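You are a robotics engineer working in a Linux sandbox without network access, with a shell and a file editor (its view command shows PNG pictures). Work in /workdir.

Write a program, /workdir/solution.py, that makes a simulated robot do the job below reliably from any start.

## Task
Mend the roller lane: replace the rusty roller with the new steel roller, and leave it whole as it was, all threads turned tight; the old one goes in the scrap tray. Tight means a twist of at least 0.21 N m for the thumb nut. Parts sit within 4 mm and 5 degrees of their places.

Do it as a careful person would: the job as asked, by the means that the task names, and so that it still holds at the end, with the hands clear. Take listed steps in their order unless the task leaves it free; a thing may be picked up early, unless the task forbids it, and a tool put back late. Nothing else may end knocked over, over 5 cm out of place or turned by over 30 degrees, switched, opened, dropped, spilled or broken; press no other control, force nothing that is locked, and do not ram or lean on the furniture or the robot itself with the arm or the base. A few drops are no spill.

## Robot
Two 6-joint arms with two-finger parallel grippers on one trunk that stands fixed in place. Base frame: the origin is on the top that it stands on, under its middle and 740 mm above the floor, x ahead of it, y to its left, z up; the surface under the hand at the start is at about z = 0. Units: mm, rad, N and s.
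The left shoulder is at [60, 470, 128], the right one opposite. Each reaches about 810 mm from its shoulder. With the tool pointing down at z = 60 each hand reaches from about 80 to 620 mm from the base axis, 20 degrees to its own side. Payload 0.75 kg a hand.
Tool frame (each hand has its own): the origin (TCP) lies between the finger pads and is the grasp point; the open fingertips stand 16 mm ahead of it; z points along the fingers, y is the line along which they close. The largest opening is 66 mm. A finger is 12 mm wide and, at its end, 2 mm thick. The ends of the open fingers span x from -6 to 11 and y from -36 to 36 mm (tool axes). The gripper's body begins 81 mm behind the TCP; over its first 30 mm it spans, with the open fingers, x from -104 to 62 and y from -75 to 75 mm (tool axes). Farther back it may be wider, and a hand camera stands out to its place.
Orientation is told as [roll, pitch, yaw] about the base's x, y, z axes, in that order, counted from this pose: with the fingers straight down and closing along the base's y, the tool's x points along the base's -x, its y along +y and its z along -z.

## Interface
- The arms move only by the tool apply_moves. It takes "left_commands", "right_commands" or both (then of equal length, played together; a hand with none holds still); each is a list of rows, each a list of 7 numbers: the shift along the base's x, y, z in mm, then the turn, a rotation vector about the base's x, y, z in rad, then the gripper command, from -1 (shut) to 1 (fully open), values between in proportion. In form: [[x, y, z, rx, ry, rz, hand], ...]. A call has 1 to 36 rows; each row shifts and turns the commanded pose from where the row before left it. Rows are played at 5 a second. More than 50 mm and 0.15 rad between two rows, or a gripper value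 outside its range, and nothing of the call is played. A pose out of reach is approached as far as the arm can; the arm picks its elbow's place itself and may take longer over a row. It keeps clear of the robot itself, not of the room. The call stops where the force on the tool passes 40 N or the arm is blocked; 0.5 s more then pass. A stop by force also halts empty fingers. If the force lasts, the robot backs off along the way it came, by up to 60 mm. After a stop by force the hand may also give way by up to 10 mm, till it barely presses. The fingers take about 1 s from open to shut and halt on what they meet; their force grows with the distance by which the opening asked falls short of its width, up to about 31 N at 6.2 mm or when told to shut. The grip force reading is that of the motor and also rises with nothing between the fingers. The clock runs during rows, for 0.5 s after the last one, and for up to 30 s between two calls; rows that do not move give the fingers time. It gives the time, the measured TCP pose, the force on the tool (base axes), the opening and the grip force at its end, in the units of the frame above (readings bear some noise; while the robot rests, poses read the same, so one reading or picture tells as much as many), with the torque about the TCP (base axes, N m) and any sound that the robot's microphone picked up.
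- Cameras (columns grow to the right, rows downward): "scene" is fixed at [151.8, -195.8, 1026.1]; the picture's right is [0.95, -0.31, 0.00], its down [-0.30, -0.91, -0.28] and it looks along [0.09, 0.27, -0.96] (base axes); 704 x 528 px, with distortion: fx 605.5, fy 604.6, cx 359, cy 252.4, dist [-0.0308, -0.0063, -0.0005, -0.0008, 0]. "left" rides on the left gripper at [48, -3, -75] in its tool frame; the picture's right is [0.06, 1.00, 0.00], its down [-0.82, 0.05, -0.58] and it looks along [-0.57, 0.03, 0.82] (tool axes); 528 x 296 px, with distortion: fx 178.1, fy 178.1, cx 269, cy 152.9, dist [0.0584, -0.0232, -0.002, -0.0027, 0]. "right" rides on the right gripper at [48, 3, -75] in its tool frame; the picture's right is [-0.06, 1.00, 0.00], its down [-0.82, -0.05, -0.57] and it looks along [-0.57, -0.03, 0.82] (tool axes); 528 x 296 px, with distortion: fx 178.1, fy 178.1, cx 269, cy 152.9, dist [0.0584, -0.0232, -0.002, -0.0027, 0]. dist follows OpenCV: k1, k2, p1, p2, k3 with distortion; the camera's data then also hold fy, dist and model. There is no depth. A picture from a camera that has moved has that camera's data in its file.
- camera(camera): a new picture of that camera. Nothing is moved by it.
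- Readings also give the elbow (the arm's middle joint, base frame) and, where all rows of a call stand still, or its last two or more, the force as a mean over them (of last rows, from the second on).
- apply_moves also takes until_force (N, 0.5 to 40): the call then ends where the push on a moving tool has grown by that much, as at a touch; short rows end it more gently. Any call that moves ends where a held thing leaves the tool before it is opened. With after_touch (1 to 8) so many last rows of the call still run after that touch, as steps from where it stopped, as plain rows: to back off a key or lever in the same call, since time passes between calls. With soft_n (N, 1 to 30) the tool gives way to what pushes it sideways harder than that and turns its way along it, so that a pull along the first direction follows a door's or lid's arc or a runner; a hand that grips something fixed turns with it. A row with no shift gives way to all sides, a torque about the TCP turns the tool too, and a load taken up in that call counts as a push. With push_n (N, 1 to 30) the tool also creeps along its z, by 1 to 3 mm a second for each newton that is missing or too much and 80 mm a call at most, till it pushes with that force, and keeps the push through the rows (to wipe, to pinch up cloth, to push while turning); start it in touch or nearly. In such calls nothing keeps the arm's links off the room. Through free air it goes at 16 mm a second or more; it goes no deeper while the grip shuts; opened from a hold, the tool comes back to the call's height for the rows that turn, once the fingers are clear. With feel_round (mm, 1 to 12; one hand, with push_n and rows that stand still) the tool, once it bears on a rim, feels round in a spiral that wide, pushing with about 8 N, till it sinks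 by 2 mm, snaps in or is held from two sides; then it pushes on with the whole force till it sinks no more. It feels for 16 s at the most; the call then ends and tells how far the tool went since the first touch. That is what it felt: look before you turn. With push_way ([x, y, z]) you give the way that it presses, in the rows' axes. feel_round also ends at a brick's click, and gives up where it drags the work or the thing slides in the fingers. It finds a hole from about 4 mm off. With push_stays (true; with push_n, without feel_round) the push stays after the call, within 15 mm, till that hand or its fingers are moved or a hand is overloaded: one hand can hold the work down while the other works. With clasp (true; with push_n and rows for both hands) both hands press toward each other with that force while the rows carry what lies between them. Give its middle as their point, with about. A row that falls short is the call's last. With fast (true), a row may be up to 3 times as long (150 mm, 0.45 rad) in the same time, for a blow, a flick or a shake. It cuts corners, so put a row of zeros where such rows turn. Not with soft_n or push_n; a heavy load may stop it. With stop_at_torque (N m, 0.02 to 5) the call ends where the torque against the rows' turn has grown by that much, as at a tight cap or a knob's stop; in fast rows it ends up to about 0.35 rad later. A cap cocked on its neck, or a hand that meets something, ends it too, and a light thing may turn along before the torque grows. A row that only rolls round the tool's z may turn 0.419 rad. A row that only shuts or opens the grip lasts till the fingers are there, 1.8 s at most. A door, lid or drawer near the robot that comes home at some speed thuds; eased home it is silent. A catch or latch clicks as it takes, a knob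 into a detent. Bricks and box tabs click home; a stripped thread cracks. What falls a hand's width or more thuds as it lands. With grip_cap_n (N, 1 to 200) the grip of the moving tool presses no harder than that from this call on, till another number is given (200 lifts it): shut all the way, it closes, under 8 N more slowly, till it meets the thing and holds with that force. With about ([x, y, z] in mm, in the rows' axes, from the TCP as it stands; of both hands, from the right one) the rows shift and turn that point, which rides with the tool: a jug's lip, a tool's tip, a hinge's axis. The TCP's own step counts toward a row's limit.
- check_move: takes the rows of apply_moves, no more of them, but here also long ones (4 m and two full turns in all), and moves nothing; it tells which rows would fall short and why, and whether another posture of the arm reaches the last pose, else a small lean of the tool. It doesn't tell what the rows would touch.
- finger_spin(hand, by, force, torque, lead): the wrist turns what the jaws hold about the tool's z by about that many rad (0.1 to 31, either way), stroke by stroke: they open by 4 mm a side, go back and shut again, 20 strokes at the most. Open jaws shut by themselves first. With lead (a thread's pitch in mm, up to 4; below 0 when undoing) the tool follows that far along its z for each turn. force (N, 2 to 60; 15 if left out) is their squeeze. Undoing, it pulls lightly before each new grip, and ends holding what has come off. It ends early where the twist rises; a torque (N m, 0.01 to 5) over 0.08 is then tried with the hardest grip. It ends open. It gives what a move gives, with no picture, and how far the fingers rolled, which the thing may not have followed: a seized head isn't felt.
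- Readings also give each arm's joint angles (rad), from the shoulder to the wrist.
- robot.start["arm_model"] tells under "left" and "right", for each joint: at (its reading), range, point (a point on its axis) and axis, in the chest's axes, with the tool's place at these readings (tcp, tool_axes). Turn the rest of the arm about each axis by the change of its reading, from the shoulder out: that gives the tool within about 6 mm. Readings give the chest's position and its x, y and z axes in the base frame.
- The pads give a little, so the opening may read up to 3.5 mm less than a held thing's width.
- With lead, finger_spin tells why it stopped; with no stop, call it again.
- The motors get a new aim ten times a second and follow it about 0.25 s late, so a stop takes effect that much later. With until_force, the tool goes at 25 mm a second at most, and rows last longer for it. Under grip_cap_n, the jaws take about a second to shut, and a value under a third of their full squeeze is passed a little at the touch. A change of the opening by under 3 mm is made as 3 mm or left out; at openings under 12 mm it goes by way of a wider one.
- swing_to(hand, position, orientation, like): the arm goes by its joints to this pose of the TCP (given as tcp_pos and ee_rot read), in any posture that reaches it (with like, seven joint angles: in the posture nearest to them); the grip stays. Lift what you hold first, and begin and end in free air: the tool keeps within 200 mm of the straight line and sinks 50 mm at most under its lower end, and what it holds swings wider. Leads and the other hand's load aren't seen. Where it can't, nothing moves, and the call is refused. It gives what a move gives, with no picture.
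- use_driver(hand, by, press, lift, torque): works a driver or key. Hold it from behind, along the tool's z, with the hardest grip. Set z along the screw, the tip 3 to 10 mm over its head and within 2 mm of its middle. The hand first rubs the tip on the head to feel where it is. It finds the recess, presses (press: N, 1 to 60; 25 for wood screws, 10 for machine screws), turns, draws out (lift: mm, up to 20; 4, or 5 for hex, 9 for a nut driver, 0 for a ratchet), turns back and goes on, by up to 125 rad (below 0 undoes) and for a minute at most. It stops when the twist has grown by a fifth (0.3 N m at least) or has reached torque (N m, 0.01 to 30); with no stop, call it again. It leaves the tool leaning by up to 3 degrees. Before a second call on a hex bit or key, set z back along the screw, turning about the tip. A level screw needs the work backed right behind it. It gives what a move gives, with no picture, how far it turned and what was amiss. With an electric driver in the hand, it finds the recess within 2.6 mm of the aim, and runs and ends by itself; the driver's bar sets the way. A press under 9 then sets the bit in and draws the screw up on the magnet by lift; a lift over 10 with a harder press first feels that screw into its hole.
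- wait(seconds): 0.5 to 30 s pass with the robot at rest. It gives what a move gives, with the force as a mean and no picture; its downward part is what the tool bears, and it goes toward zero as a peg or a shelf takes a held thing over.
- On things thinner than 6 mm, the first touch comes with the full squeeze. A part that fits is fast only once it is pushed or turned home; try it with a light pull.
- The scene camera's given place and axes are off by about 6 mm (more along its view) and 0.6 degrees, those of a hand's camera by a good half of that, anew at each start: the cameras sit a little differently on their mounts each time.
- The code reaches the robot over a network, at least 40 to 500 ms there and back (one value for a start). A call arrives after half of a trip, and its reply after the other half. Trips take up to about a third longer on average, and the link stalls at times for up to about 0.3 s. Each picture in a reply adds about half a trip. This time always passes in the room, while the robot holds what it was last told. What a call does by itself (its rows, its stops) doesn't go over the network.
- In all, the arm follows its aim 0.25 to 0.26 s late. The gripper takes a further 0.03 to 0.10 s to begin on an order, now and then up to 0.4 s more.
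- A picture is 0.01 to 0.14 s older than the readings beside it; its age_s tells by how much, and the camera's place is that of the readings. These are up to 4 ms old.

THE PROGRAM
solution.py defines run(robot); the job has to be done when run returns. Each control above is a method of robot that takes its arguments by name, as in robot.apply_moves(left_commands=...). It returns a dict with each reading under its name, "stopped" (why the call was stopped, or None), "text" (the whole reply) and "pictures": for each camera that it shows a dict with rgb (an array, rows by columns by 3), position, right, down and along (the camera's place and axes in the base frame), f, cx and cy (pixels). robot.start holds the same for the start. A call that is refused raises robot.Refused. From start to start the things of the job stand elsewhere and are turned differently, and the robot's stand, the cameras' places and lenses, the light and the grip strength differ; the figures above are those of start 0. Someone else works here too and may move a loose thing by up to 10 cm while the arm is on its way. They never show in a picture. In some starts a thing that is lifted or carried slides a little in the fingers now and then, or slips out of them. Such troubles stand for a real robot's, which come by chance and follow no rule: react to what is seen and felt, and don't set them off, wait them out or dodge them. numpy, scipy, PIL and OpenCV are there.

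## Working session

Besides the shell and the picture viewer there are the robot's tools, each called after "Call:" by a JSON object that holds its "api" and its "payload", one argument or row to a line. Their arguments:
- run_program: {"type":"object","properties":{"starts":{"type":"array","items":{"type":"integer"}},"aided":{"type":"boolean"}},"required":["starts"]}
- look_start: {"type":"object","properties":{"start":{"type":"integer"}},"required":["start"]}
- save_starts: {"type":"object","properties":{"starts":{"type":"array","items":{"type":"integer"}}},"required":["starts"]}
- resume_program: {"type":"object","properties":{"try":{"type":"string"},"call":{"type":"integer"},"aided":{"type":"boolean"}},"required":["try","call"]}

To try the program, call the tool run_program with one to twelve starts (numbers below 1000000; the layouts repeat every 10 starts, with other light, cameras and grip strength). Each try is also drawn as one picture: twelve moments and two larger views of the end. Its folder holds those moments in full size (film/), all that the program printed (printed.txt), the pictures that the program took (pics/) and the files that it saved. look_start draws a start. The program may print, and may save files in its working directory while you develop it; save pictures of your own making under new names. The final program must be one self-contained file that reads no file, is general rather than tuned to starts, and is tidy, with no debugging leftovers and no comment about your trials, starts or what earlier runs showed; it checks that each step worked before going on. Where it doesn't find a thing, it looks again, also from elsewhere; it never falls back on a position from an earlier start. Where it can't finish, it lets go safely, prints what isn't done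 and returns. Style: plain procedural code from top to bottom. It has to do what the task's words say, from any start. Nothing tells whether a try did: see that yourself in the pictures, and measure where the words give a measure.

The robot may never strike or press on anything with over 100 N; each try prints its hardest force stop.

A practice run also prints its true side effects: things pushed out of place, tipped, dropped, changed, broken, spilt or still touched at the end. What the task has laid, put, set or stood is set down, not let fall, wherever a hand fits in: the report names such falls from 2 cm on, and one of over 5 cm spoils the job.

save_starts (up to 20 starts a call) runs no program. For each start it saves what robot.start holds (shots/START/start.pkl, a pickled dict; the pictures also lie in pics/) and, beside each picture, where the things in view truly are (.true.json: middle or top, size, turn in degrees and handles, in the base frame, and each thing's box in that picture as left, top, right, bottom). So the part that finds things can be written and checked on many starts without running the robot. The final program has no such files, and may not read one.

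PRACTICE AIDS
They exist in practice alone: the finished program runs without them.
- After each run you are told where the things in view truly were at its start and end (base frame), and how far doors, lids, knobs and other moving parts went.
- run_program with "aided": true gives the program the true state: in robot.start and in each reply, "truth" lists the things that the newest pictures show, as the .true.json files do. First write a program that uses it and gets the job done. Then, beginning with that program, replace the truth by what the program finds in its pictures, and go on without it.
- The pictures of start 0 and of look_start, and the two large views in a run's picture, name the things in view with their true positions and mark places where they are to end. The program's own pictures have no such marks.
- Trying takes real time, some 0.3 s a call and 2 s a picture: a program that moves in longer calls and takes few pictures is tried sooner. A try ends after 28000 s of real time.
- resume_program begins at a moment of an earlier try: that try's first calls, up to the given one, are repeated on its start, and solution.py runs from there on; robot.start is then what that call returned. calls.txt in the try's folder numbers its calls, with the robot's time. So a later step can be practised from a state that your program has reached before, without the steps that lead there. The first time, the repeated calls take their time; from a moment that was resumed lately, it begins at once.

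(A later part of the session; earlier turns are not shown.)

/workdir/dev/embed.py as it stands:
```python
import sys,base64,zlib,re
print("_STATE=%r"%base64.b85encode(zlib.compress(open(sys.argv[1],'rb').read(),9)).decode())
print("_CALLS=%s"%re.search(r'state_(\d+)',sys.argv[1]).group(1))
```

View /workdir/runs/050_start214/film.png

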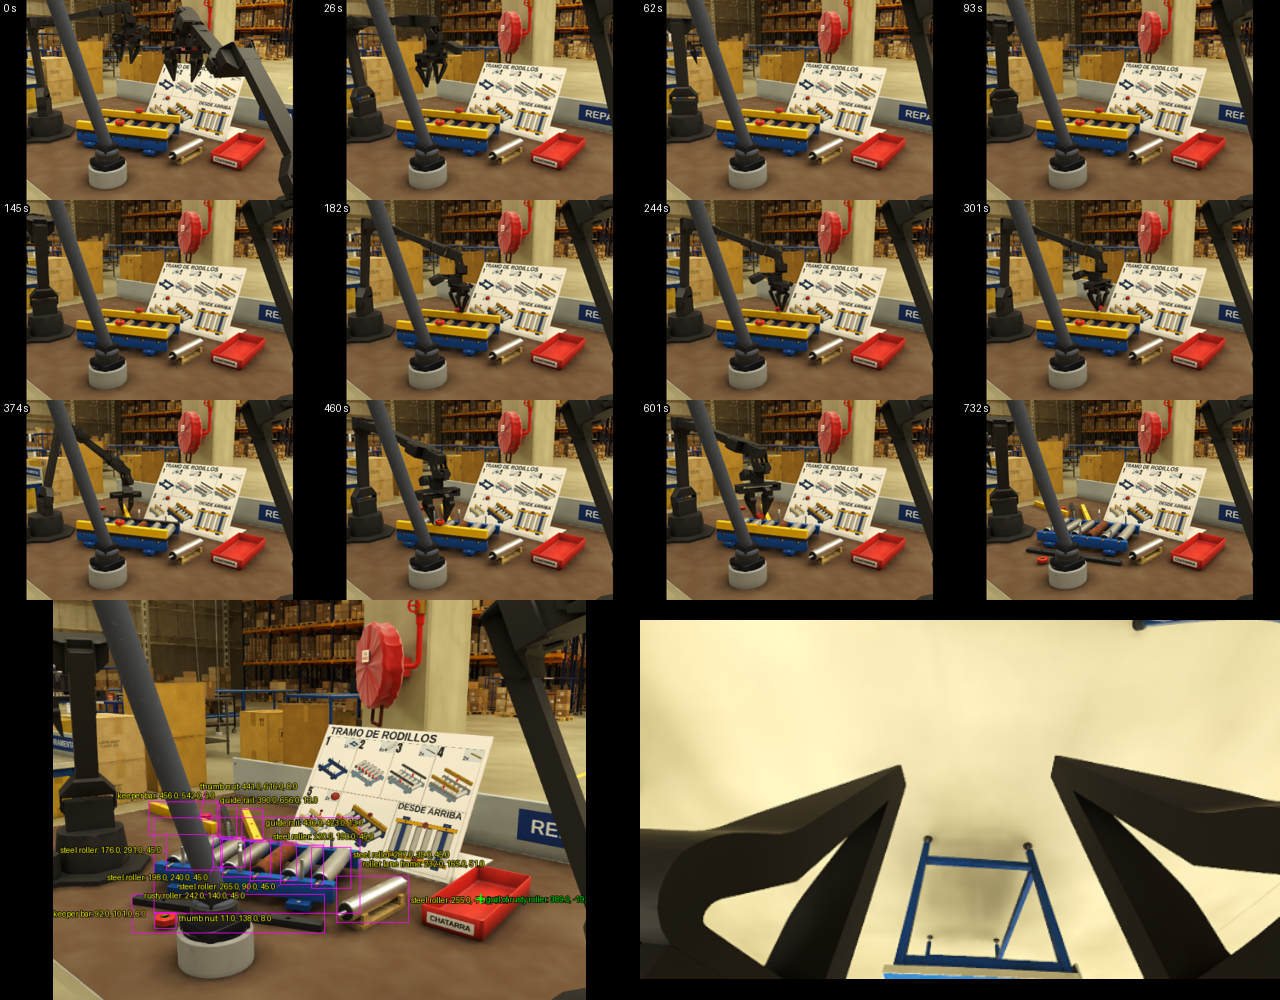

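```bash
cd /workdir && cat runs/050_start214/printed.txt && ls runs/050_start214 && tail -40 runs/050_start214/calls.txt && grep -n "free_spot\|no free place" src/*.py && wc -l src/*.py
```

```text
Trouble: there is no free place for the near keeper bar.
Trouble: there is no free place for the near keeper bar.
Trouble: there is no free place for the near keeper bar.
Trouble: there is no free place for the near keeper bar.
Trouble: there is no free place for the near keeper bar.
Trouble: there is no free place for the near keeper bar.
Trouble: there is no free place for the near keeper bar.
Giving up: it did not work in seven attempts.
Trouble: there is no free place for the near keeper bar.
Not done: lay aside the near keeper bar, lay aside the rusty roller, refit the new roller, scrap the rusty roller, refit the far keeper bar, refit the far guide rail, refit the near keeper bar, refit the near guide rail, screw on the far thumb nut, screw on the near thumb nut.
calls.txt
film
film.png
pics
printed.txt
solution.py
381 669.6 s apply_moves
382 670.7 s apply_moves
383 671.8 s apply_moves
384 672.8 s apply_moves
385 673.9 s apply_moves
386 675.1 s apply_moves
387 677.0 s apply_moves
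388 677.4 s camera
389 680.0 s apply_moves
390 688.0 s apply_moves
391 688.3 s camera
392 690.6 s apply_moves
393 690.9 s camera
394 692.2 s apply_moves
395 693.6 s apply_moves
396 693.9 s camera
397 695.2 s apply_moves
398 696.5 s apply_moves
399 697.9 s apply_moves
400 701.0 s apply_moves
401 701.3 s camera
402 705.0 s apply_moves
403 706.0 s apply_moves
404 707.1 s apply_moves
405 708.1 s apply_moves
406 709.2 s apply_moves
407 710.2 s apply_moves
408 711.3 s apply_moves
409 712.3 s apply_moves
410 713.4 s apply_moves
411 714.5 s apply_moves
412 715.5 s apply_moves
413 716.6 s apply_moves
414 717.6 s apply_moves
415 718.7 s apply_moves
416 720.0 s apply_moves
417 721.3 s apply_moves
418 722.7 s apply_moves
419 730.8 s apply_moves
420 732.0 s apply_moves
src/f_bench.py:335:def free_spot(room, part, arms, reserved, margin):
src/f_bench.py:389:            part["spot"] = free_spot(room, part, arms, reserved, margin)
src/g_parts.py:153:        raise Trouble(f"there is no free place for the {part['name']}")
   73 src/a_geom.py
  120 src/b_model.py
  295 src/c_vision.py
   63 src/d_fingers.py
  349 src/e_arm.py
  392 src/f_bench.py
  215 src/g_parts.py
  103 src/h_nut.py
  316 src/i_fallen.py
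  152 src/y_run.py
 2078 total
```

```bash
cd /workdir && cat src/f_bench.py
```

```text
# ---------------------------------------------------------------- the room
# The room is a dict with the arms, the things and two maps: where bare bench has been seen,
# and where the air has been seen to be open at the height at which parts are carried.

CELL = 5.0
GRID = np.dstack(np.meshgrid(np.arange(-200, 900, CELL), np.arange(-900, 1000, CELL)))
CRUISE, CARRIED = 150.0, 125.0


def make_room(robot):
    stacks = [[make_nut(side + " thumb nut", flat(0, y, 96)), make_bar(side + " guide rail", 26, YELLOW, flat(0, y, 75)),
               make_bar(side + " keeper bar", 12, GREY, flat(0, y, 56))] for side, y in (("far", SIDE_Y), ("near", -SIDE_Y))]
    rollers = [make_roller("steel roller", STEEL, flat(x, 0, AXLE_Z, np.pi / 2)) for x in SLOTS]
    room = {"robot": robot, "arms": [make_arm(robot, hand) for hand in ("left", "right")],
            "lane": make_thing("lane", [shape(frame_solids(), kind="lane")], match=0.05, share=0.35),
            "tray": make_thing("scrap tray", [shape(tray_solids(), kind="tray")]),
            "cradle": make_thing("cradle", [shape([box((0, 0, 0), (140, 60, 26), BENCH)], kind="cradle")]),
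            "spare": make_roller("new roller", STEEL), "stacks": stacks, "rollers": rollers,
            "gains": white_balance(robot.start["pictures"]["scene"]),
            "bare": np.zeros(GRID.shape[:2], bool), "open": np.zeros(GRID.shape[:2], bool)}
    rebuild(room)
    return room


def parts_of(room):
    return room["stacks"][0] + room["stacks"][1] + room["rollers"] + [room["spare"]]


def rebuild(room):
    """Renews the lane's body from the parts that sit in it."""
    seated = [part for part in parts_of(room) if part["place"] is not None]
    solids = [solid for part in seated for solid in placed(part["body"]["solids"], part["place"])]
    room["lane"]["body"] = make_body(frame_solids() + solids)


def position(room, thing):
    return thing["at"] if thing["place"] is None else room["lane"]["at"] @ thing["place"]


def lying_about(room, but=None):
    """The things that are known to stand on the bench."""
    held = [arm["held"] for arm in room["arms"]] + [but]
    return [thing for thing in [room["lane"], room["tray"], room["cradle"]] + parts_of(room)
            if thing["place"] is None and thing["at"] is not None and not thing["lost"]
            and not any(thing is other for other in held)]


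def scrapped(room, part):
    """Whether this is the rusty roller, and it lies on the tray's floor."""
    off = apply(inv(room["tray"]["at"]), position(room, part)[:3, 3])
    return part is room["rusty"] and (np.abs(off) < [40, 40, 9]).all()


def lose(room, part, why):
    """Notes that a part is not where it was thought to be, and gives up the step."""
    part["at"], part["place"], part["lost"] = position(room, part), None, True
    rebuild(room)
    raise Trouble(f"the {part['name']} {why}")


def covered(things, margin):
    mask = np.zeros(GRID.shape[:2], bool)
    for thing in things:
        local = (GRID - thing["at"][:2, 3]) @ thing["at"][:2, :2]
        mask |= (np.abs(local) < thing["half"][:2] + margin).all(2)
    return mask


def map_bench(room, view):
    bench = cv2.medianBlur(np.uint8(view["maps"][BENCH] > 0.5), 7).astype(np.float32)
    close = norm(GRID - view["T"][:2, 3], axis=2) < 1.5 * view["T"][2, 3]
    for name, height in (("bare", 0.0), ("open", CARRIED)):
        value, shown = from_above(view, bench, GRID, height)
        seen = np.uint8((value * shown > 0.5) & close)
        room[name] |= cv2.morphologyEx(seen, cv2.MORPH_OPEN, np.ones((5, 5), np.uint8)) > 0


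def tall_things(room):
    """Where something may stand higher than parts are carried."""
    unknown = ~(room["open"] | covered(lying_about(room), 25))
    tall = cv2.morphologyEx(np.uint8(unknown), cv2.MORPH_OPEN, np.ones((15, 15), np.uint8)) > 0
    for centre in [np.zeros(2)] + [arm["shoulder"] for arm in room["arms"]]:
        tall |= norm(GRID - centre, axis=2) < 90
    return tall


def on_map(values, points):
    column, row = np.moveaxis(np.round((np.asarray(points)[..., :2] - GRID[0, 0]) / CELL).astype(int), -1, 0)
    return values[np.clip(row, 0, values.shape[0] - 1), np.clip(column, 0, values.shape[1] - 1)]


# ---------------------------------------------------------------- getting about

def intrusion(arm, depth, path):
    """How deep the fingers and what they hold get into a map's obstacles along a path. The trunk counts most."""
    points = np.array([[0, 0, 0], [30, 30, 0], [30, -30, 0], [-30, 30, 0], [-30, -30, 0]])
    if arm["held"]:
        along = np.outer(np.linspace(-1.1, 1.1, 9), [arm["held"]["half"][0], 0, 0])
        points = np.vstack([points, apply(arm["in_hand"], along)])
    tools = [true_forward(arm, q)[0] for q in path]
    return max(on_map(depth, apply(tool, points)).max() + 200 * by_trunk(tool[:2, 3]) for tool in tools)


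def tucked(arm, T, q):
    """The joint angles that draw a pose in toward the shoulder, with the wrist as at q."""
    out = T[:2, 3] - arm["shoulder"]
    inner = posture(arm, flat(*(arm["shoulder"] + 290 * out / norm(out)), max(T[2, 3], 190)) @ POINT_DOWN)
    return np.r_[inner[:5], q[5]]


def drawn_in(arm, T):
    """A pose shifted toward the shoulder, as far as it takes to reach it high up."""
    out = T[:2, 3] - arm["shoulder"]
    return flat(*(out * min(0, 495 / norm(out) - 1)), 0) @ T


def rise(arm):
    """Draws the tool back to the cruising height, or up if that would lead out of reach."""
    T = where(arm)
    if T[2, 3] < CRUISE - 8:
        goal = backed(T, CRUISE)
        line(arm, drawn_in(arm, raised(T, CRUISE - T[2, 3])) if posture(arm, goal) is None else goal, 12)


def travel(room, arm, goal):
    """Rises to the cruising height and swings to a pose, round tall things if need be."""
    rise(arm)
    first, last = arm["q"], posture(arm, goal)
    if last is None:
        raise Trouble(f"a place is out of the {arm['hand']} arm's reach")
    depth = depth_in(tall_things(room), CELL)
    path = route(arm, first, last)
    if intrusion(arm, depth, path) > intrusion(arm, depth, [first, last]) + 10:
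        stops = [first, tucked(arm, where(arm), first), tucked(arm, goal, last), last]
        detour = [q for a, b in zip(stops, stops[1:]) for q in route(arm, a, b)]
        path = min(path, detour, key=lambda way: intrusion(arm, depth, way))
    follow(arm, path)


def facing(arm, bearing, radius, height):
    """The pose at this bearing and distance from the shoulder from which the camera looks outward."""
    return flat(*arm["shoulder"], height, bearing * np.sign(arm["shoulder"][1])) @ pose((radius, 0, 0)) @ POINT_DOWN


def rest(room, arm):
    goal = facing(arm, 80 * DEG, 260, np.clip(where(arm)[2, 3], 240, 300))
    if norm(gap(goal, where(arm))[:3]) > 40:
        travel(room, arm, goal)


def vantages(room, arm, at):
    """Poses from which the hand camera sees a thing well: across it from above, then aslant."""
    out = at[:2, 3] - arm["shoulder"]
    bearing = np.arctan2(out[1], out[0])
    across = bearing + wrap(yaw_of(at) + np.pi / 2 - bearing, np.pi)
    depth = depth_in(tall_things(room), CELL)
    poses = []
    for yaw, distance in ((across, 25), (bearing + 1, 90), (bearing - 1, 90), (bearing, 140)):
        stand = out - distance * np.array([np.cos(yaw), np.sin(yaw)])
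        stand *= np.clip(norm(stand), 200, 515) / norm(stand)
        T = flat(*(arm["shoulder"] + stand), 200, yaw) @ POINT_DOWN
        if posture(arm, T) is not None:
            poses.append(T)
    return sorted(poses, key=lambda T: on_map(depth, T[:3, 3]) > 30)


# ---------------------------------------------------------------- finding things

def check_hold(room, arm, view):
    """Measures how the part sits in the fingers."""
    part, eye = arm["held"], inv(arm["mount"])
    behind = [(thing["body"], inv(view["T"]) @ thing["at"]) for thing in lying_about(room)]
    spread = {"nut": [2, 0.7, 2, 0.02, 0.05, 1e-4],
              "roller": [3, 0.7, 2, 1e-4, 0.07, 0.012],
              "bar": [3, 0.7, 3, 0.017, 0.07, 0.012]}
    pivot = eye @ pose(arm["in_hand"][:3, 3])
    result = fit(view, part["body"], eye @ arm["in_hand"], pivot, spread[part["kind"]], behind)
    if result["share"] > part["share"]:
        arm["in_hand"] = arm["mount"] @ result["T"]
    return result["share"] > part["share"]


def take_view(room, arm):
    """A hand's picture. What the hand holds is measured in it, and then left out like the fingers."""
    view = make_view(arm["robot"].camera(camera=arm["hand"])["pictures"][arm["hand"]], arm["gains"])
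    view["T"] = where(arm) @ arm["mount"]
    hide_fingers(view, arm["mount"], float(reading(arm, "opening")))
    if arm["held"]:
        check_hold(room, arm, view)
        hide_body(view, arm["held"]["body"], inv(arm["mount"]) @ arm["in_hand"])
    return view


def turns_of(thing):
    return [0.0] if thing["kind"] == "nut" else np.arange(-90, 90, 4) * DEG


def spot_in(room, view, thing, near, radius):
    """Where a thing seems to be in a picture, within the arms' reach and not in some other thing's place. Or None."""
    barred = covered([other for other in lying_about(room, thing) if other["kind"] in ("lane", "tray", thing["kind"])], 10)
    barred |= np.all([norm(GRID - arm["shoulder"], axis=2) > 630 for arm in room["arms"]], 0) | by_trunk(GRID)
    at, score = search(view, thing, near, radius, turns_of(thing), lambda places: on_map(barred, places))
    return at if score > thing["match"] else None


def sight(room, arm, view, thing):
    """Searches a hand's picture for a thing near where it was, and learns its pose. Returns whether it is there."""
    guess = spot_in(room, view, thing, thing["at"], 140)
    if guess is None:
        return False
    moved = np.abs(gap(guess, thing["at"]))
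    if norm(moved[:2]) > 45 or moved[5] > 12 * DEG:
        trial, doubt = dict(thing, at=guess), (15, 0, 0.1)
    else:
        trial, doubt = dict(thing), (max(1.0, 0.3 * norm(moved[:2])), 0, 0.005 + 0.3 * moved[5])
    if not locate(arm, view, trial, doubt, guess):
        return False
    thing["at"] = trial["at"]
    return True


def inspect(room, arm, thing, wanted=1):
    """Looks at a thing from one place after another, till it has been seen so often. Returns whether it was seen."""
    count = 0
    set_grip(arm, 0 if arm["held"] else FULL_OPENING)
    for vantage in vantages(room, arm, thing["at"]):
        travel(room, arm, vantage)
        view = take_view(room, arm)
        if sight(room, arm, view, thing):
            map_bench(room, view)
            count += 1
        if count == wanted:
            break
    return count > 0


def scene_view(room):
    """A picture of the scene camera. Once the lane is known, it tells the camera's true pose."""
    view = make_view(room["robot"].camera(camera="scene")["pictures"]["scene"], room["gains"])
    view["T"] = room.get("scene pose", view["T"])
    return view


def overviews(room):
    """Pictures of the whole bench: from the scene camera with the arms out of its way, then from the hands."""
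    for arm in room["arms"]:
        rest(room, arm)
    yield scene_view(room)
    for arm in room["arms"]:
        for bearing in (-70, -35, 0, 45):
            travel(room, arm, facing(arm, bearing * DEG, 300, 230))
            yield take_view(room, arm)
        rest(room, arm)


def nearest_arm(room, T):
    return min(room["arms"], key=lambda arm: norm(T[:2, 3] - arm["shoulder"]))


def other_arm(room, arm):
    return room["arms"][arm is room["arms"][0]]


def hunt(room, thing, height, yaw=0.0, wanted=1):
    """Looks for a thing all over the bench, and makes sure of it from close by."""
    last = thing["at"]
    for view in overviews(room):
        map_bench(room, view)
        guess = spot_in(room, view, thing, flat(300, 100, height, yaw), 650)
        if guess is not None:
            thing["at"], arm = guess, nearest_arm(room, guess)
            rest(room, other_arm(room, arm))
            if inspect(room, arm, thing, wanted):
                return
            thing["at"] = last
    raise Trouble(f"the {thing['name']} cannot be found")


def rust_on_rollers(room, view):
    """How rusty each of the lane's rollers looks."""
    points = np.array([[(x, y, AXLE_Z + 8) for y in np.linspace(-45, 45, 10)] for x in SLOTS])
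    pixels = project(view, apply(inv(view["T"]) @ room["lane"]["at"], points))
    return (sample(view["maps"][RUST], pixels) * usable(view, pixels)).mean(1)


def find_lane(room):
    """Finds the lane and its rusty roller, which does not show on the model's steel ones."""
    lane = room["lane"]
    for view in overviews(room):
        lane["at"] = spot_in(room, view, lane, flat(300, 100, 0, -np.pi / 2), 650)
        if lane["at"] is None:
            continue
        T = inv(view["T"]) @ lane["at"]
        result = fit(view, lane["body"], T, T, [15, 15, 9, 0.01, 0.01, 0.07], reaches=(8, 5, 4, 3))
        lane["at"] = levelled(view["T"] @ result["T"])
        lane["at"][2, 3] = 0
        view["T"] = lane["at"] @ inv(result["T"])
        rust = rust_on_rollers(room, view)
        if result["share"] > 0.4 and rust.max() > np.sort(rust)[-2] + 0.15:
            if view["free"].all():
                room["scene pose"] = view["T"]
            map_bench(room, view)
            return int(rust.argmax())
    raise Trouble("the lane with its rusty roller cannot be found")


def survey(room, lane):
    """Finds the lane, the tray and the spare, learns the arms' errors on them, and maps the free bench."""
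    slot = find_lane(room)
    room["rusty"] = room["rollers"][slot] = make_roller("rusty roller", RUST, room["rollers"][slot]["home"])
    room["spare"]["home"] = room["rusty"]["home"]
    rebuild(room)
    arm = room["worker"] = nearest_arm(room, lane["at"])
    if not inspect(room, arm, lane, 3):
        hunt(room, lane, 0.0, yaw_of(lane["at"]), 3)
    for bearing in (-15, 20, 55):
        travel(room, arm, facing(arm, bearing * DEG, 330, 260))
        view = take_view(room, arm)
        locate(arm, view, lane, (0.5, 0, 0.002))
        map_bench(room, view)
    hunt(room, room["tray"], 17.5, wanted=3)
    hunt(room, room["spare"], 30.0)
    room["cradle"]["at"] = room["spare"]["at"]
    rest(room, other_arm(room, arm))


def over_stud(room, tool):
    """Whether the gripper's body would come down on a stud or its thumb nut, with the fingers at the bench."""
    studs = apply(inv(tool) @ room["lane"]["at"], [stack[0]["home"][:3, 3] for stack in room["stacks"]])
    return (np.abs(studs[:, :2] - [-21, 0]) < [113, 105]).all(1).any()


def free_spot(room, part, arms, reserved, margin):
    """A pose on bare bench for a part, that these arms reach, and near to where the part is. Or None.

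    Places well within reach and well away from the trunk and other tall things come first.
    """
    arm, source = arms[0], position(room, part)
    tall = tall_things(room)
    space = depth_in(room["bare"] & ~covered(lying_about(room, part) + reserved, 0), CELL)
    headroom = depth_in(~tall, CELL)
    good = (headroom > 2 * margin) & (depth_in(~covered([room["lane"]], 0), CELL) > 25 + margin)
    risk = (np.maximum(180 - headroom, 0) + np.maximum(100 - depth_in(~by_trunk(GRID), CELL), 0)) * (len(arms) == 1)
    for other in arms:
        out = GRID - other["shoulder"]
        risk += np.maximum(np.abs(norm(out, axis=2) - 370) - 85, 0)
        past_trunk = np.clip(-out @ other["shoulder"] / (norm(out, axis=2) ** 2 + 1), 0, 1)
        good &= np.abs(norm(out, axis=2) - 410) < (210 if len(arms) > 1 else 145)
        good &= norm(other["shoulder"] + past_trunk[..., None] * out, axis=2) > 135
    places = GRID[::2, ::2][good[::2, ::2]]
    start = arm["q"]
    if arm["held"] is not part:
        start = posture(arm, backed(tool_pose(arm, part, source, reach(arm, part, source)), CRUISE))
    out, source_out = places - arm["shoulder"], source[:2, 3] - arm["shoulder"]
    swing = np.arctan2(out[:, 1], out[:, 0]) - np.arctan2(source_out[1], source_out[0])
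    choices = []
    for yaw in [0.0] if part["kind"] == "nut" else np.arange(0, 360, 10) * DEG:
        along = np.outer(np.linspace(-1, 1, 21) * max(part["half"][0] - part["half"][1] - 10, 0), [np.cos(yaw), np.sin(yaw)])
        clearance = on_map(space, places[:, None] + along).min(1) - part["half"][1]
        turn = np.abs(wrap(yaw - yaw_of(source) - swing))
        cost = norm(places - source[:2, 3], axis=1) + turn * {"nut": 0, "roller": 15, "bar": 50}[part["kind"]]
        cost += on_map(risk, places) * (6 if len(arms) == 1 else 2)
        choices += [(cost[k], *places[k], yaw) for k in np.flatnonzero(clearance > margin)]
    depth, best = depth_in(tall, CELL), (np.inf, None)
    for cost, x, y, yaw in sorted(choices)[:900:3]:
        at = flat(x, y, part["half"][2], yaw)
        if cost > best[0]:
            break
        twists = [twist_for(other, part, at, 10) for other in arms]
        if all(twist is not None for twist in twists):
            tools = [tool_pose(other, part, at, twist) for other, twist in zip(arms, twists)]
            loaded = dict(arm, held=part, in_hand=inv(part["hold"] @ POINT_DOWN))
            path = route(arm, start, posture(arm, backed(tools[0], CRUISE)))
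            cost += 10 * max(intrusion(loaded, depth, path) - intrusion(loaded, depth, [start]) - 10, 0)
            cost += 1000 * any(over_stud(room, tool) for tool in tools)
            best = min(best, (cost, at), key=lambda choice: choice[0])
    return best[1]


def share_bench(room, parts, arms):
    """Gives each part a spot of its own, the long ones first, with as much room round it as there is."""
    for margin in (45, 37, 30, 24):
        for part in parts:
            part["spot"] = None
        for part in sorted(parts, key=lambda part: -part["half"][0]):
            reserved = [dict(other, at=other["spot"]) for other in parts_of(room) if other["spot"] is not None]
            part["spot"] = free_spot(room, part, arms, reserved, margin)
        if all(part["spot"] is not None for part in parts):
            break
```

```bash
cd /workdir && cat src/g_parts.py src/y_run.py
```

```text
# ---------------------------------------------------------------- handling parts

def tool_pose(arm, part, at, twist):
    """The tool's pose when it holds a part that is at this pose, with the hold it has or is to take."""
    return at @ twist @ (inv(arm["in_hand"]) if arm["held"] is part else part["hold"] @ POINT_DOWN)


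def twist_for(arm, part, at, reserve=0.0):
    """How to turn the grip about a part's axes of symmetry so that the arm reaches it, and so much farther. Or None.

    With a toppled bar the wrist stays near its middle, as it has to turn far to tip that over.
    """
    out = at[:2, 3] - arm["shoulder"]
    yaws = [np.arctan2(out[1], out[0]) - yaw_of(at)] if part["kind"] == "nut" else [0.0, np.pi]
    wrist_limit = 1.9 if part["lie"] and part["half"][0] > 50 else 2.7
    for lean in np.array([0, 6, -6, 12, -12] if part["kind"] == "roller" else [0]) * DEG:
        for yaw in yaws:
            twist = flat(0, 0, 0, yaw) @ pose(turn=(lean, 0, 0))
            T = flat(*(reserve * out / norm(out)), 0) @ tool_pose(arm, part, at, twist)
            postures = [posture(arm, T), posture(arm, backed(T, CRUISE + 10))]
            if all(q is not None and abs(q[5]) < wrist_limit for q in postures):
                return twist
    return None


def reach(arm, part, at):
    twist = twist_for(arm, part, at)
    if twist is None:
        raise Trouble(f"the {part['name']}'s place is out of the {arm['hand']} arm's reach")
    return twist


def look(room, arm, thing):
    """Corrects the arm and the hold from a picture of a thing. Returns whether the thing is where it should be."""
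    view = take_view(room, arm)
    if thing["place"] is not None or thing["kind"] == "lane":
        return locate(arm, view, room["lane"], (0.5, 0, 0.002))
    return locate(arm, view, thing, (3, 0, 0.02))


def find_again(room, arm, thing):
    """Finds a thing that may not be where it was. A part that has strayed may lie anyhow, like one that has fallen."""
    thing = room["lane"] if thing["place"] is not None else thing
    before = thing["at"]
    seen = inspect(room, arm, thing)
    if thing["home"] is None:
        if not seen:
            hunt(room, thing, before[2, 3], yaw_of(before))
    elif not seen or norm(gap(thing["at"], before)[:2]) > 35:
        lose(room, thing, "is not where it was")


def approach(room, arm, part):
    """Brings the open fingers round a part, looking at it on the way."""
    if part["kind"] == "nut":
        rise(arm)
        learn_command(arm)
    for _ in range(4):
        twist = reach(arm, part, position(room, part))

        def above(height):
            return tool_pose(arm, part, position(room, part), twist) @ pose((0, 0, -height))

        travel(room, arm, backed(above(0), CRUISE))
        set_grip(arm, part["width"] + part["gap"])
        seen = look(room, arm, part)
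        for height in (35, 0):
            if seen:
                line(arm, above(height), 12)
                seen = look(room, arm, part)
                settle(arm, above(height))
        if seen:
            return
        find_again(room, arm, part)
    lose(room, part, "cannot be seen from close by")


def grip(room, arm, part):
    """Shuts the fingers on a part, checks its width, and notes how it sits in them: the pads square it up."""
    if not -5 < set_grip(arm, 0) - part["width"] < 2.5:
        set_grip(arm, part["width"] + part["gap"])
        lose(room, part, "is not between the fingers")
    arm["in_hand"] = inv(where(arm)) @ position(room, part)
    arm["in_hand"][1, 3] = 0
    if part["kind"] == "bar":
        arm["in_hand"] = arm["in_hand"] @ pose(turn=(-np.arctan(arm["in_hand"][2, 1] / arm["in_hand"][2, 2]), 0, 0))
    else:
        from_behind = part["kind"] == "roller" and arm["in_hand"][0, 0] > 0
        arm["in_hand"][:3, :3] = inv(flat(0, 0, 0, np.pi * from_behind) @ part["hold"] @ POINT_DOWN)[:3, :3]


def lift(room, arm, part, height=CRUISE):
    """Draws a gripped part up and out of wherever it sits."""
    part["at"], part["place"], arm["held"] = position(room, part), None, part
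    if part is room["spare"] and norm(gap(part["at"], room["cradle"]["at"])[:3]) < 15:
        room["cradle"]["at"] = part["at"]
    rebuild(room)
    line(arm, where(arm) @ pose((0, 0, -12)), 4)
    line(arm, backed(where(arm), height), 7)
    take_view(room, arm)


def pick_up(room, arm, part):
    approach(room, arm, part)
    grip(room, arm, part)
    lift(room, arm, part)


def let_go(arm, gap_wanted=None):
    """Opens the fingers round the part, which stays where it is."""
    part = arm["held"]
    ease(arm)
    part["at"], arm["held"] = levelled(where(arm) @ arm["in_hand"]), None
    set_grip(arm, part["width"] + (gap_wanted or part["gap"]))


def set_down(room, arm, at):
    """Sets the part down, by touch, on a level surface. A place that it cannot be brought to no longer counts as free."""
    part = arm["held"]
    twist = reach(arm, part, at)
    try:
        travel(room, arm, backed(tool_pose(arm, part, at, twist), CRUISE))
        take_view(room, arm)
        goal = tool_pose(arm, part, at, twist)
        line(arm, raised(goal, 30), 12)
        if lower(arm, raised(goal, -12), 3.0) > 12 + 9:
            raise Trouble(f"something is in the way of the {part['name']}")
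    except Trouble:
        if arm["held"]:
            room["bare"] &= ~covered([dict(part, at=at)], 10)
        raise
    let_go(arm)
    part["at"][2, 3], part["hold"] = at[2, 3], part["shapes"][part["lie"]]["hold"]
    line(arm, where(arm) @ pose((0, 0, -35)), 7)
    if not look(room, arm, part):
        find_again(room, arm, part)


def put_on_bench(room, arm, arms):
    """Sets the held part down on its spot, or on a new one for these arms if something has come too near that.

    Where the bench has no room between the arms, the old roller changes hands on the new one's empty cradle.
    """
    part = arm["held"]
    if part["spot"] is None or (covered([dict(part, at=part["spot"])], 15) & covered(lying_about(room), 0)).any():
        share_bench(room, [part], arms)
    spot, part["spot"] = part["spot"], None
    if spot is None and part is room["rusty"] and room["spare"]["place"] is not None:
        spot = room["cradle"]["at"]
    if spot is None:
        raise Trouble(f"there is no free place for the {part['name']}")
    set_down(room, arm, spot)


def seat(room, arm, depth):
    """Lowers the part into its home in the lane, till it is this far above it.

    One that will not go in, or has tipped in the fingers, is to be set down and taken anew, like one that has fallen.
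    """
    part, lane = arm["held"], room["lane"]
    entry = (SIDE_TOP if part["kind"] == "roller" else STUD_TOP) - (part["home"][2, 3] - part["half"][2])
    for _ in range(4):
        twist = reach(arm, part, lane["at"] @ part["home"])

        def above(height):
            return raised(tool_pose(arm, part, lane["at"] @ part["home"], twist), height)

        if norm(gap(above(0), where(arm))[:2]) > 12:
            travel(room, arm, backed(above(0), max(CRUISE, above(entry + 20)[2, 3])))
            if not look(room, arm, lane):
                find_again(room, arm, lane)
                continue
        line(arm, above(entry + 7), 8)
        look(room, arm, lane)
        settle(arm, above(entry + 3.5))
        trim(arm, above(0))
        lower(arm, above(entry - 4.5), 2.0, stiff_wrist=True)
        if work_down(arm, above(0), depth):
            return
        line(arm, above(entry + 10), 5, free=False)
        look(room, arm, lane)
        line(arm, above(entry + 20), 5)
        if abs(arm["in_hand"][2, 0]) > 0.2:
            break
    part["fallen"] = True
    raise Trouble(f"the {part['name']} does not go into its place")


def offset_seen(room, arm, part, play):
    """How far a part in the lane is from its place, in the lane's axes."""
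    view, lane = take_view(room, arm), room["lane"]
    place, part["place"] = part["place"], None
    rebuild(room)
    rest_of_lane, part["place"] = lane["body"], place
    rebuild(room)
    if locate(arm, view, lane, (0.5, 0, 0.002)):
        T = inv(view["T"]) @ lane["at"]
        spread = [play, play, 4, 0.01, 0.01, 0.01]
        result = fit(view, part["body"], T @ place, T @ pose(place[:3, 3]), spread, [(rest_of_lane, T)])
        if result["share"] > part["share"]:
            return result["x"][:3]
    lose(room, part, "does not show in its place")


def put_in_lane(room, arm):
    part = arm["held"]
    seat(room, arm, 0.0)
    let_go(arm)
    part["place"] = part["home"]
    rebuild(room)
    line(arm, where(arm) @ pose((0, 0, -40)), 7)
    if norm(offset_seen(room, arm, part, 2.0)) > 5.5:
        lose(room, part, "does not sit in its place")


# ---------------------------------------------------------------- the job

def can_take(room, arm, part):
    """Whether an arm reaches a part. Only the arm that has learnt the lane works on it."""
    return arm is room["worker"] if part["place"] is not None else twist_for(arm, part, part["at"]) is not None


def take(room, arm, part):
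    """Gets a part into this arm's fingers. What it cannot reach, the other arm brings to the bench between them."""
    other = other_arm(room, arm)
    if arm["held"] is part:
        return
    if other["held"] is not part and not can_take(room, arm, part):
        if part["place"] is None and not can_take(room, other, part):
            lose(room, part, "lies too far out")
        rest(room, arm)
        pick_up(room, other, part)
    if other["held"] is part:
        put_on_bench(room, other, [other, arm])
    rest(room, other)
    if part["kind"] == "nut" and part["place"] is not None:
        unscrew(room, arm, part)
        return
    if part["kind"] == "roller" and part["place"] is None:
        find_again(room, arm, part)
    pick_up(room, arm, part)


def lay_aside(room, part):
    arm = room["worker"]
    if part["place"] is not None:
        take(room, arm, part)
    if arm["held"]:
        put_on_bench(room, arm, [arm])


def scrap(room, roller):
    tray = room["tray"]
    arm = nearest_arm(room, tray["at"])
    if not scrapped(room, roller):
        take(room, arm, roller)
        find_again(room, arm, tray)
        set_down(room, arm, tray["at"] @ flat(0, 0, 2.5))
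    find_again(room, arm, tray)
    if not scrapped(room, roller):
        lose(room, roller, "is not in the tray")


def refit(room, part):
    if not part["fallen"]:
        take(room, room["worker"], part)
        put_in_lane(room, room["worker"])


def screw_on(room, nut):
    arm = room["worker"]
    if nut["place"] is None:
        take(room, arm, nut)
        start_nut(room, arm, nut)
    else:
        approach(room, arm, nut)
    screw_down(room, arm, nut)
    free_hand(arm)


def free_hand(arm):
    """Opens a hand that carries nothing a little, and raises it."""
    if not arm["held"] and reading(arm, "opening") < 34:
        set_grip(arm, float(reading(arm, "opening")) + 12)
    rise(arm)


def persist(room, step, part):
    """Does a step of the job, and after trouble takes it up again from how things then stand."""
    for attempt in range(7):
        try:
            if attempt:
                for arm in room["arms"]:
                    free_hand(arm)
            put_right(room, part)
            return step(room, part)
        except (Trouble, np.linalg.LinAlgError, room["robot"].Refused) as trouble:
            print(f"Trouble: {trouble}.")
    raise Trouble("it did not work in seven attempts")


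def plan(room):
    """Gives the parts their spots on the bench, and lists the steps of the job."""
    worker, stacks, rusty, spare = room["worker"], room["stacks"], room["rusty"], room["spare"]
    share_bench(room, [rusty], [worker, other_arm(room, worker)])
    aside = stacks[0] + stacks[1] + [rusty] * (rusty["spot"] is None)
    share_bench(room, aside, [worker])
    steps = [(lay_aside, part) for part in aside]
    steps += [(refit, spare), (scrap, rusty)] if aside[-1] is rusty else [(scrap, rusty), (refit, spare)]
    return steps + [(refit, bar) for stack in stacks for bar in stack[:0:-1]] + [(screw_on, stack[0]) for stack in stacks]


def stand_clear(room, arm):
    """Sets down what a hand still carries, on free bench or else straight below it, and takes the hand away."""
    for last_resort in (False, True):
        try:
            if arm["held"] and last_resort:
                lower(arm, raised(where(arm), -where(arm)[2, 3]), 3.0)
                let_go(arm)
            elif arm["held"]:
                put_on_bench(room, arm, [arm])
            free_hand(arm)
            return rest(room, arm)
        except (Trouble, room["robot"].Refused) as trouble:
            print(f"Trouble: {trouble}.")


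def work_through(room, steps):
    """Does the steps in turn, and strikes them off.

    Once it is out of the lane, the old roller can wait till the end. A toppled bar lets the lane's other side go first.
    """
    while steps:
        step, part = steps[0]
        try:
            persist(room, step, part)
        except Trouble:
            if step is not scrap or part["place"] is not None or len(steps) == 1:
                raise
            for arm in room["arms"]:
                stand_clear(room, arm)
            steps.append((step, part))
        if step is refit and part["fallen"]:
            steps.sort(key=lambda later: same_side(later[1], part))
        else:
            steps.pop(0)


def run(robot):
    room, steps = make_room(robot), None
    try:
        persist(room, survey, room["lane"])
        steps = plan(room)
        work_through(room, steps)
    except Exception as trouble:
        print(f"Giving up: {trouble}.")
    for arm in room["arms"]:
        stand_clear(room, arm)
    if steps is None:
        print("Nothing is done: the lane is as it was.")
    elif steps:
        left = [f"{step.__name__.replace('_', ' ')} the {part['name']}" for step, part in steps]
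        print(f"Not done: {', '.join(left)}.")
    else:
        print("The lane is mended, and the rusty roller is in the scrap tray.")
```

```bash
cd /workdir && ls runs/050_start214/pics | tail -60 | tr '\n' ' '; cat dev/v.py | head -80; cat dev/mk.sh dev/final.sh; ls dev
```

```text
232_left.json 232_left.png 236_left.json 236_left.png 238_left.json 238_left.png 257_left.json 257_left.png 262_left.json 262_left.png 264_left.json 264_left.png 267_left.json 267_left.png 271_left.json 271_left.png 282_left.json 282_left.png 294_left.json 294_left.png 304_left.json 304_left.png 314_left.json 314_left.png 323_left.json 323_left.png 333_left.json 333_left.png 344_left.json 344_left.png 356_left.json 356_left.png 365_left.json 365_left.png 375_left.json 375_left.png 377_left.json 377_left.png 394_left.json 394_left.png 399_left.json 399_left.png 401_left.json 401_left.png 404_left.json 404_left.png 408_left.json 408_left.png 410_left.json 410_left.png 430_left.json 430_left.png 433_left.json 433_left.png 435_left.json 435_left.png 438_left.json 438_left.png 443_left.json 443_left.png import sys,pickle,json,time,glob,os
sys.path.insert(0,'/workdir')
for f in sorted(glob.glob('/workdir/src/[a-y]*.py')): exec(compile(open(f).read(),f,'exec'))
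np.set_printoptions(suppress=True,precision=2,linewidth=170)
def overlay(view,things,sc=2.5,crop=None,text='',gamma=0.8,reach=3,others=()):
    im=(255*(view['rgb'][:,:,::-1]/255)**gamma).astype(np.uint8)
    im=cv2.resize(im,None,fx=sc,fy=sc,interpolation=cv2.INTER_CUBIC)
    for i,(b,T) in enumerate(things):
        pts,px,n,a,c=expected_edges(view,b,T,[t for j,t in enumerate(things) if j!=i]+list(others))
        if len(px)==0: continue
        off,ok=find_edges(view,px,n,a,c,reach)
        for p,nn,o,k in zip(px,n,off,ok):
            q=tuple(((p+0.5)*sc*16-8).astype(int))
            cv2.circle(im,q,18,(0,255,0) if k and abs(o)<1 else ((255,255,0) if k else (255,0,255)),-1,cv2.LINE_AA,4)
    if crop: im=im[int(crop[1]*sc):int(crop[3]*sc),int(crop[0]*sc):int(crop[2]*sc)].copy()
    cv2.putText(im,text,(4,im.shape[0]-6),0,0.5,(255,255,255),1)
    return im
def sheet(ims,cols,out='/workdir/dev/z.png'):
    H=max(i.shape[0] for i in ims);W=max(i.shape[1] for i in ims)
    ims=[cv2.copyMakeBorder(i,0,H-i.shape[0],0,W-i.shape[1],cv2.BORDER_CONSTANT) for i in ims]
    while len(ims)%cols: ims.append(np.zeros_like(ims[0]))
    cv2.imwrite(out,np.vstack([np.hstack(ims[k:k+cols]) for k in range(0,len(ims),cols)]))
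def start(s): return pickle.load(open(f'/workdir/shots/{s}/start.pkl','rb'))
def truth(s):
    T={}
    for c in ['scene','left','right']:
        for t in json.load(open(f'/workdir/shots/{s}/pics/000_{c}.true.json'))['things']:
            if 'centre' in t: T[(t['name'],tuple(t['centre']))]=t
    return list(T.values())
def true_lane(s):
    T=truth(s); t=[t for t in T if t['name']=='roller lane frame'][0]
    n=np.array([t['centre'] for t in T if t['name']=='steel roller' and t['centre'][2]>40]); n=n[np.argsort(-n[:,1])]
    d=n[-1]-n[0]
    return flat(*t['centre'][:2],0,np.arctan2(d[1],d[0]))
def vec(T): return np.r_[T[:3,3],turn_of(T)/DEG]
def tool(r,h='left'):
    T=np.eye(4); T[:3,:3]=Rotation.from_euler('xyz',r[h+'_ee_rot']).as_matrix()@np.diag([-1.,1,-1]); T[:3,3]=r[h+'_tcp_pos']; return T
def views(run):
    out=[]
    if not os.path.exists(run): run=sorted(glob.glob(f'/workdir/runs/{run}*'))[-1]
    with open(run+'/views.pkl','rb') as f:
        while True:
            try: out.append(pickle.load(f))
            except EOFError: break
    return out
def live(d):
    d=dict(d); d['rgb']=d['rgb'].astype(np.float32); d['maps']=colour_maps(d['rgb']); return d
def plain(d,sc=1.0,crop=None,gamma=0.8,text=None):
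    im=(255*(d['rgb'][:,:,::-1]/255)**gamma).astype(np.uint8)
    if crop: im=im[crop[1]:crop[3],crop[0]:crop[2]]
    im=cv2.resize(im,None,fx=sc,fy=sc,interpolation=cv2.INTER_CUBIC)
    cv2.putText(im,text or d.get('tag',''),(4,im.shape[0]-6),0,0.5,(255,255,255),1); return im

def lane_state(gone=0,rusty=3):
    solids=frame_solids()
    for k,x in enumerate(SLOTS): solids+=placed(roller_solids(RUST if k==rusty else STEEL),flat(x,0,AXLE_Z,np.pi/2))
    for y in (-SIDE_Y,SIDE_Y):
        if y<0 or gone<3: solids+=placed(bar_solids(12,GREY),flat(0,y,56))
        if y<0 or gone<2: solids+=placed(bar_solids(26,YELLOW),flat(0,y,75))
        if y<0 or gone<1: solids+=placed(nut_solids(),flat(0,y,96))
    return make_body(solids)

def fits(run):
    out=[]
    if not os.path.exists(run): run=sorted(glob.glob(f'/workdir/runs/{run}*'))[-1]
    with open(run+'/fits.pkl','rb') as f:
        while True:
            try: out.append(pickle.load(f))
            except EOFError: break
    return out
def show_fit(run,n,k=-1,sc=1.6,crop=None,V=None,F=None):
    V=V or views(run); F=[f for f in (F or fits(run)) if f[0]==n]
    v=live(V[n])
    if not F: return plain(v,sc,crop)
    _,sol,T0,piv,spread,others,reaches,r=F[k]
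    return overlay(v,[(make_body(sol),r['T'])],sc,crop,f"{n} {r['share']:.2f}/{r['count']}",others=[(make_body(s),T) for s,T in others])

def load_state(path):
    import io
    class U(pickle.Unpickler):
#!/bin/bash
# mk.sh runfile [state.pkl]
cd /workdir; (cat src/[a-y]*.py dev/devtail.py; [ -n "$2" ] && python3 dev/embed.py $2; cat $1) > solution.py; python3 -m py_compile solution.py
#!/bin/bash
cd /workdir; cat src/[a-y]*.py > solution.py; python3 -m py_compile solution.py; wc -l solution.py; md5sum solution.py
audit.py
audit2.py
audit3.py
base0.py
cross.py
cross2.py
devtail.py
drops.py
e1.py
e10.py
e11.py
e2.py
e3.py
e4.py
e5.py
e6.py
e7.py
e8.py
e9.py
ed.py
embed.py
empty.py
expo.py
final.sh
inv.py
inv2.py
inv3.py
k1.py
lg.sh
mk.sh
mounts.pkl
ov.py
rec.pkl
rec.py
rec2.py
refit.py
replay.py
show.py
spots.py
src_015
src_old
t.py
t1.py
t2.py
t3.py
t4.py
t5.py
t6.py
t7.py
v.py
x1.py
x10.py
x11.py
x12.py
x13.py
x14.py
x15.py
x16.py
x17.py
x18.py
x19.py
x2.py
x20.py
x21.py
x22.py
x23.py
x24.py
x25.py
x3.py
x4.py
x5.py
x6.py
x7.py
x8.py
x9.py
z.png
z.py
z_src.png
z_src_031.png
```

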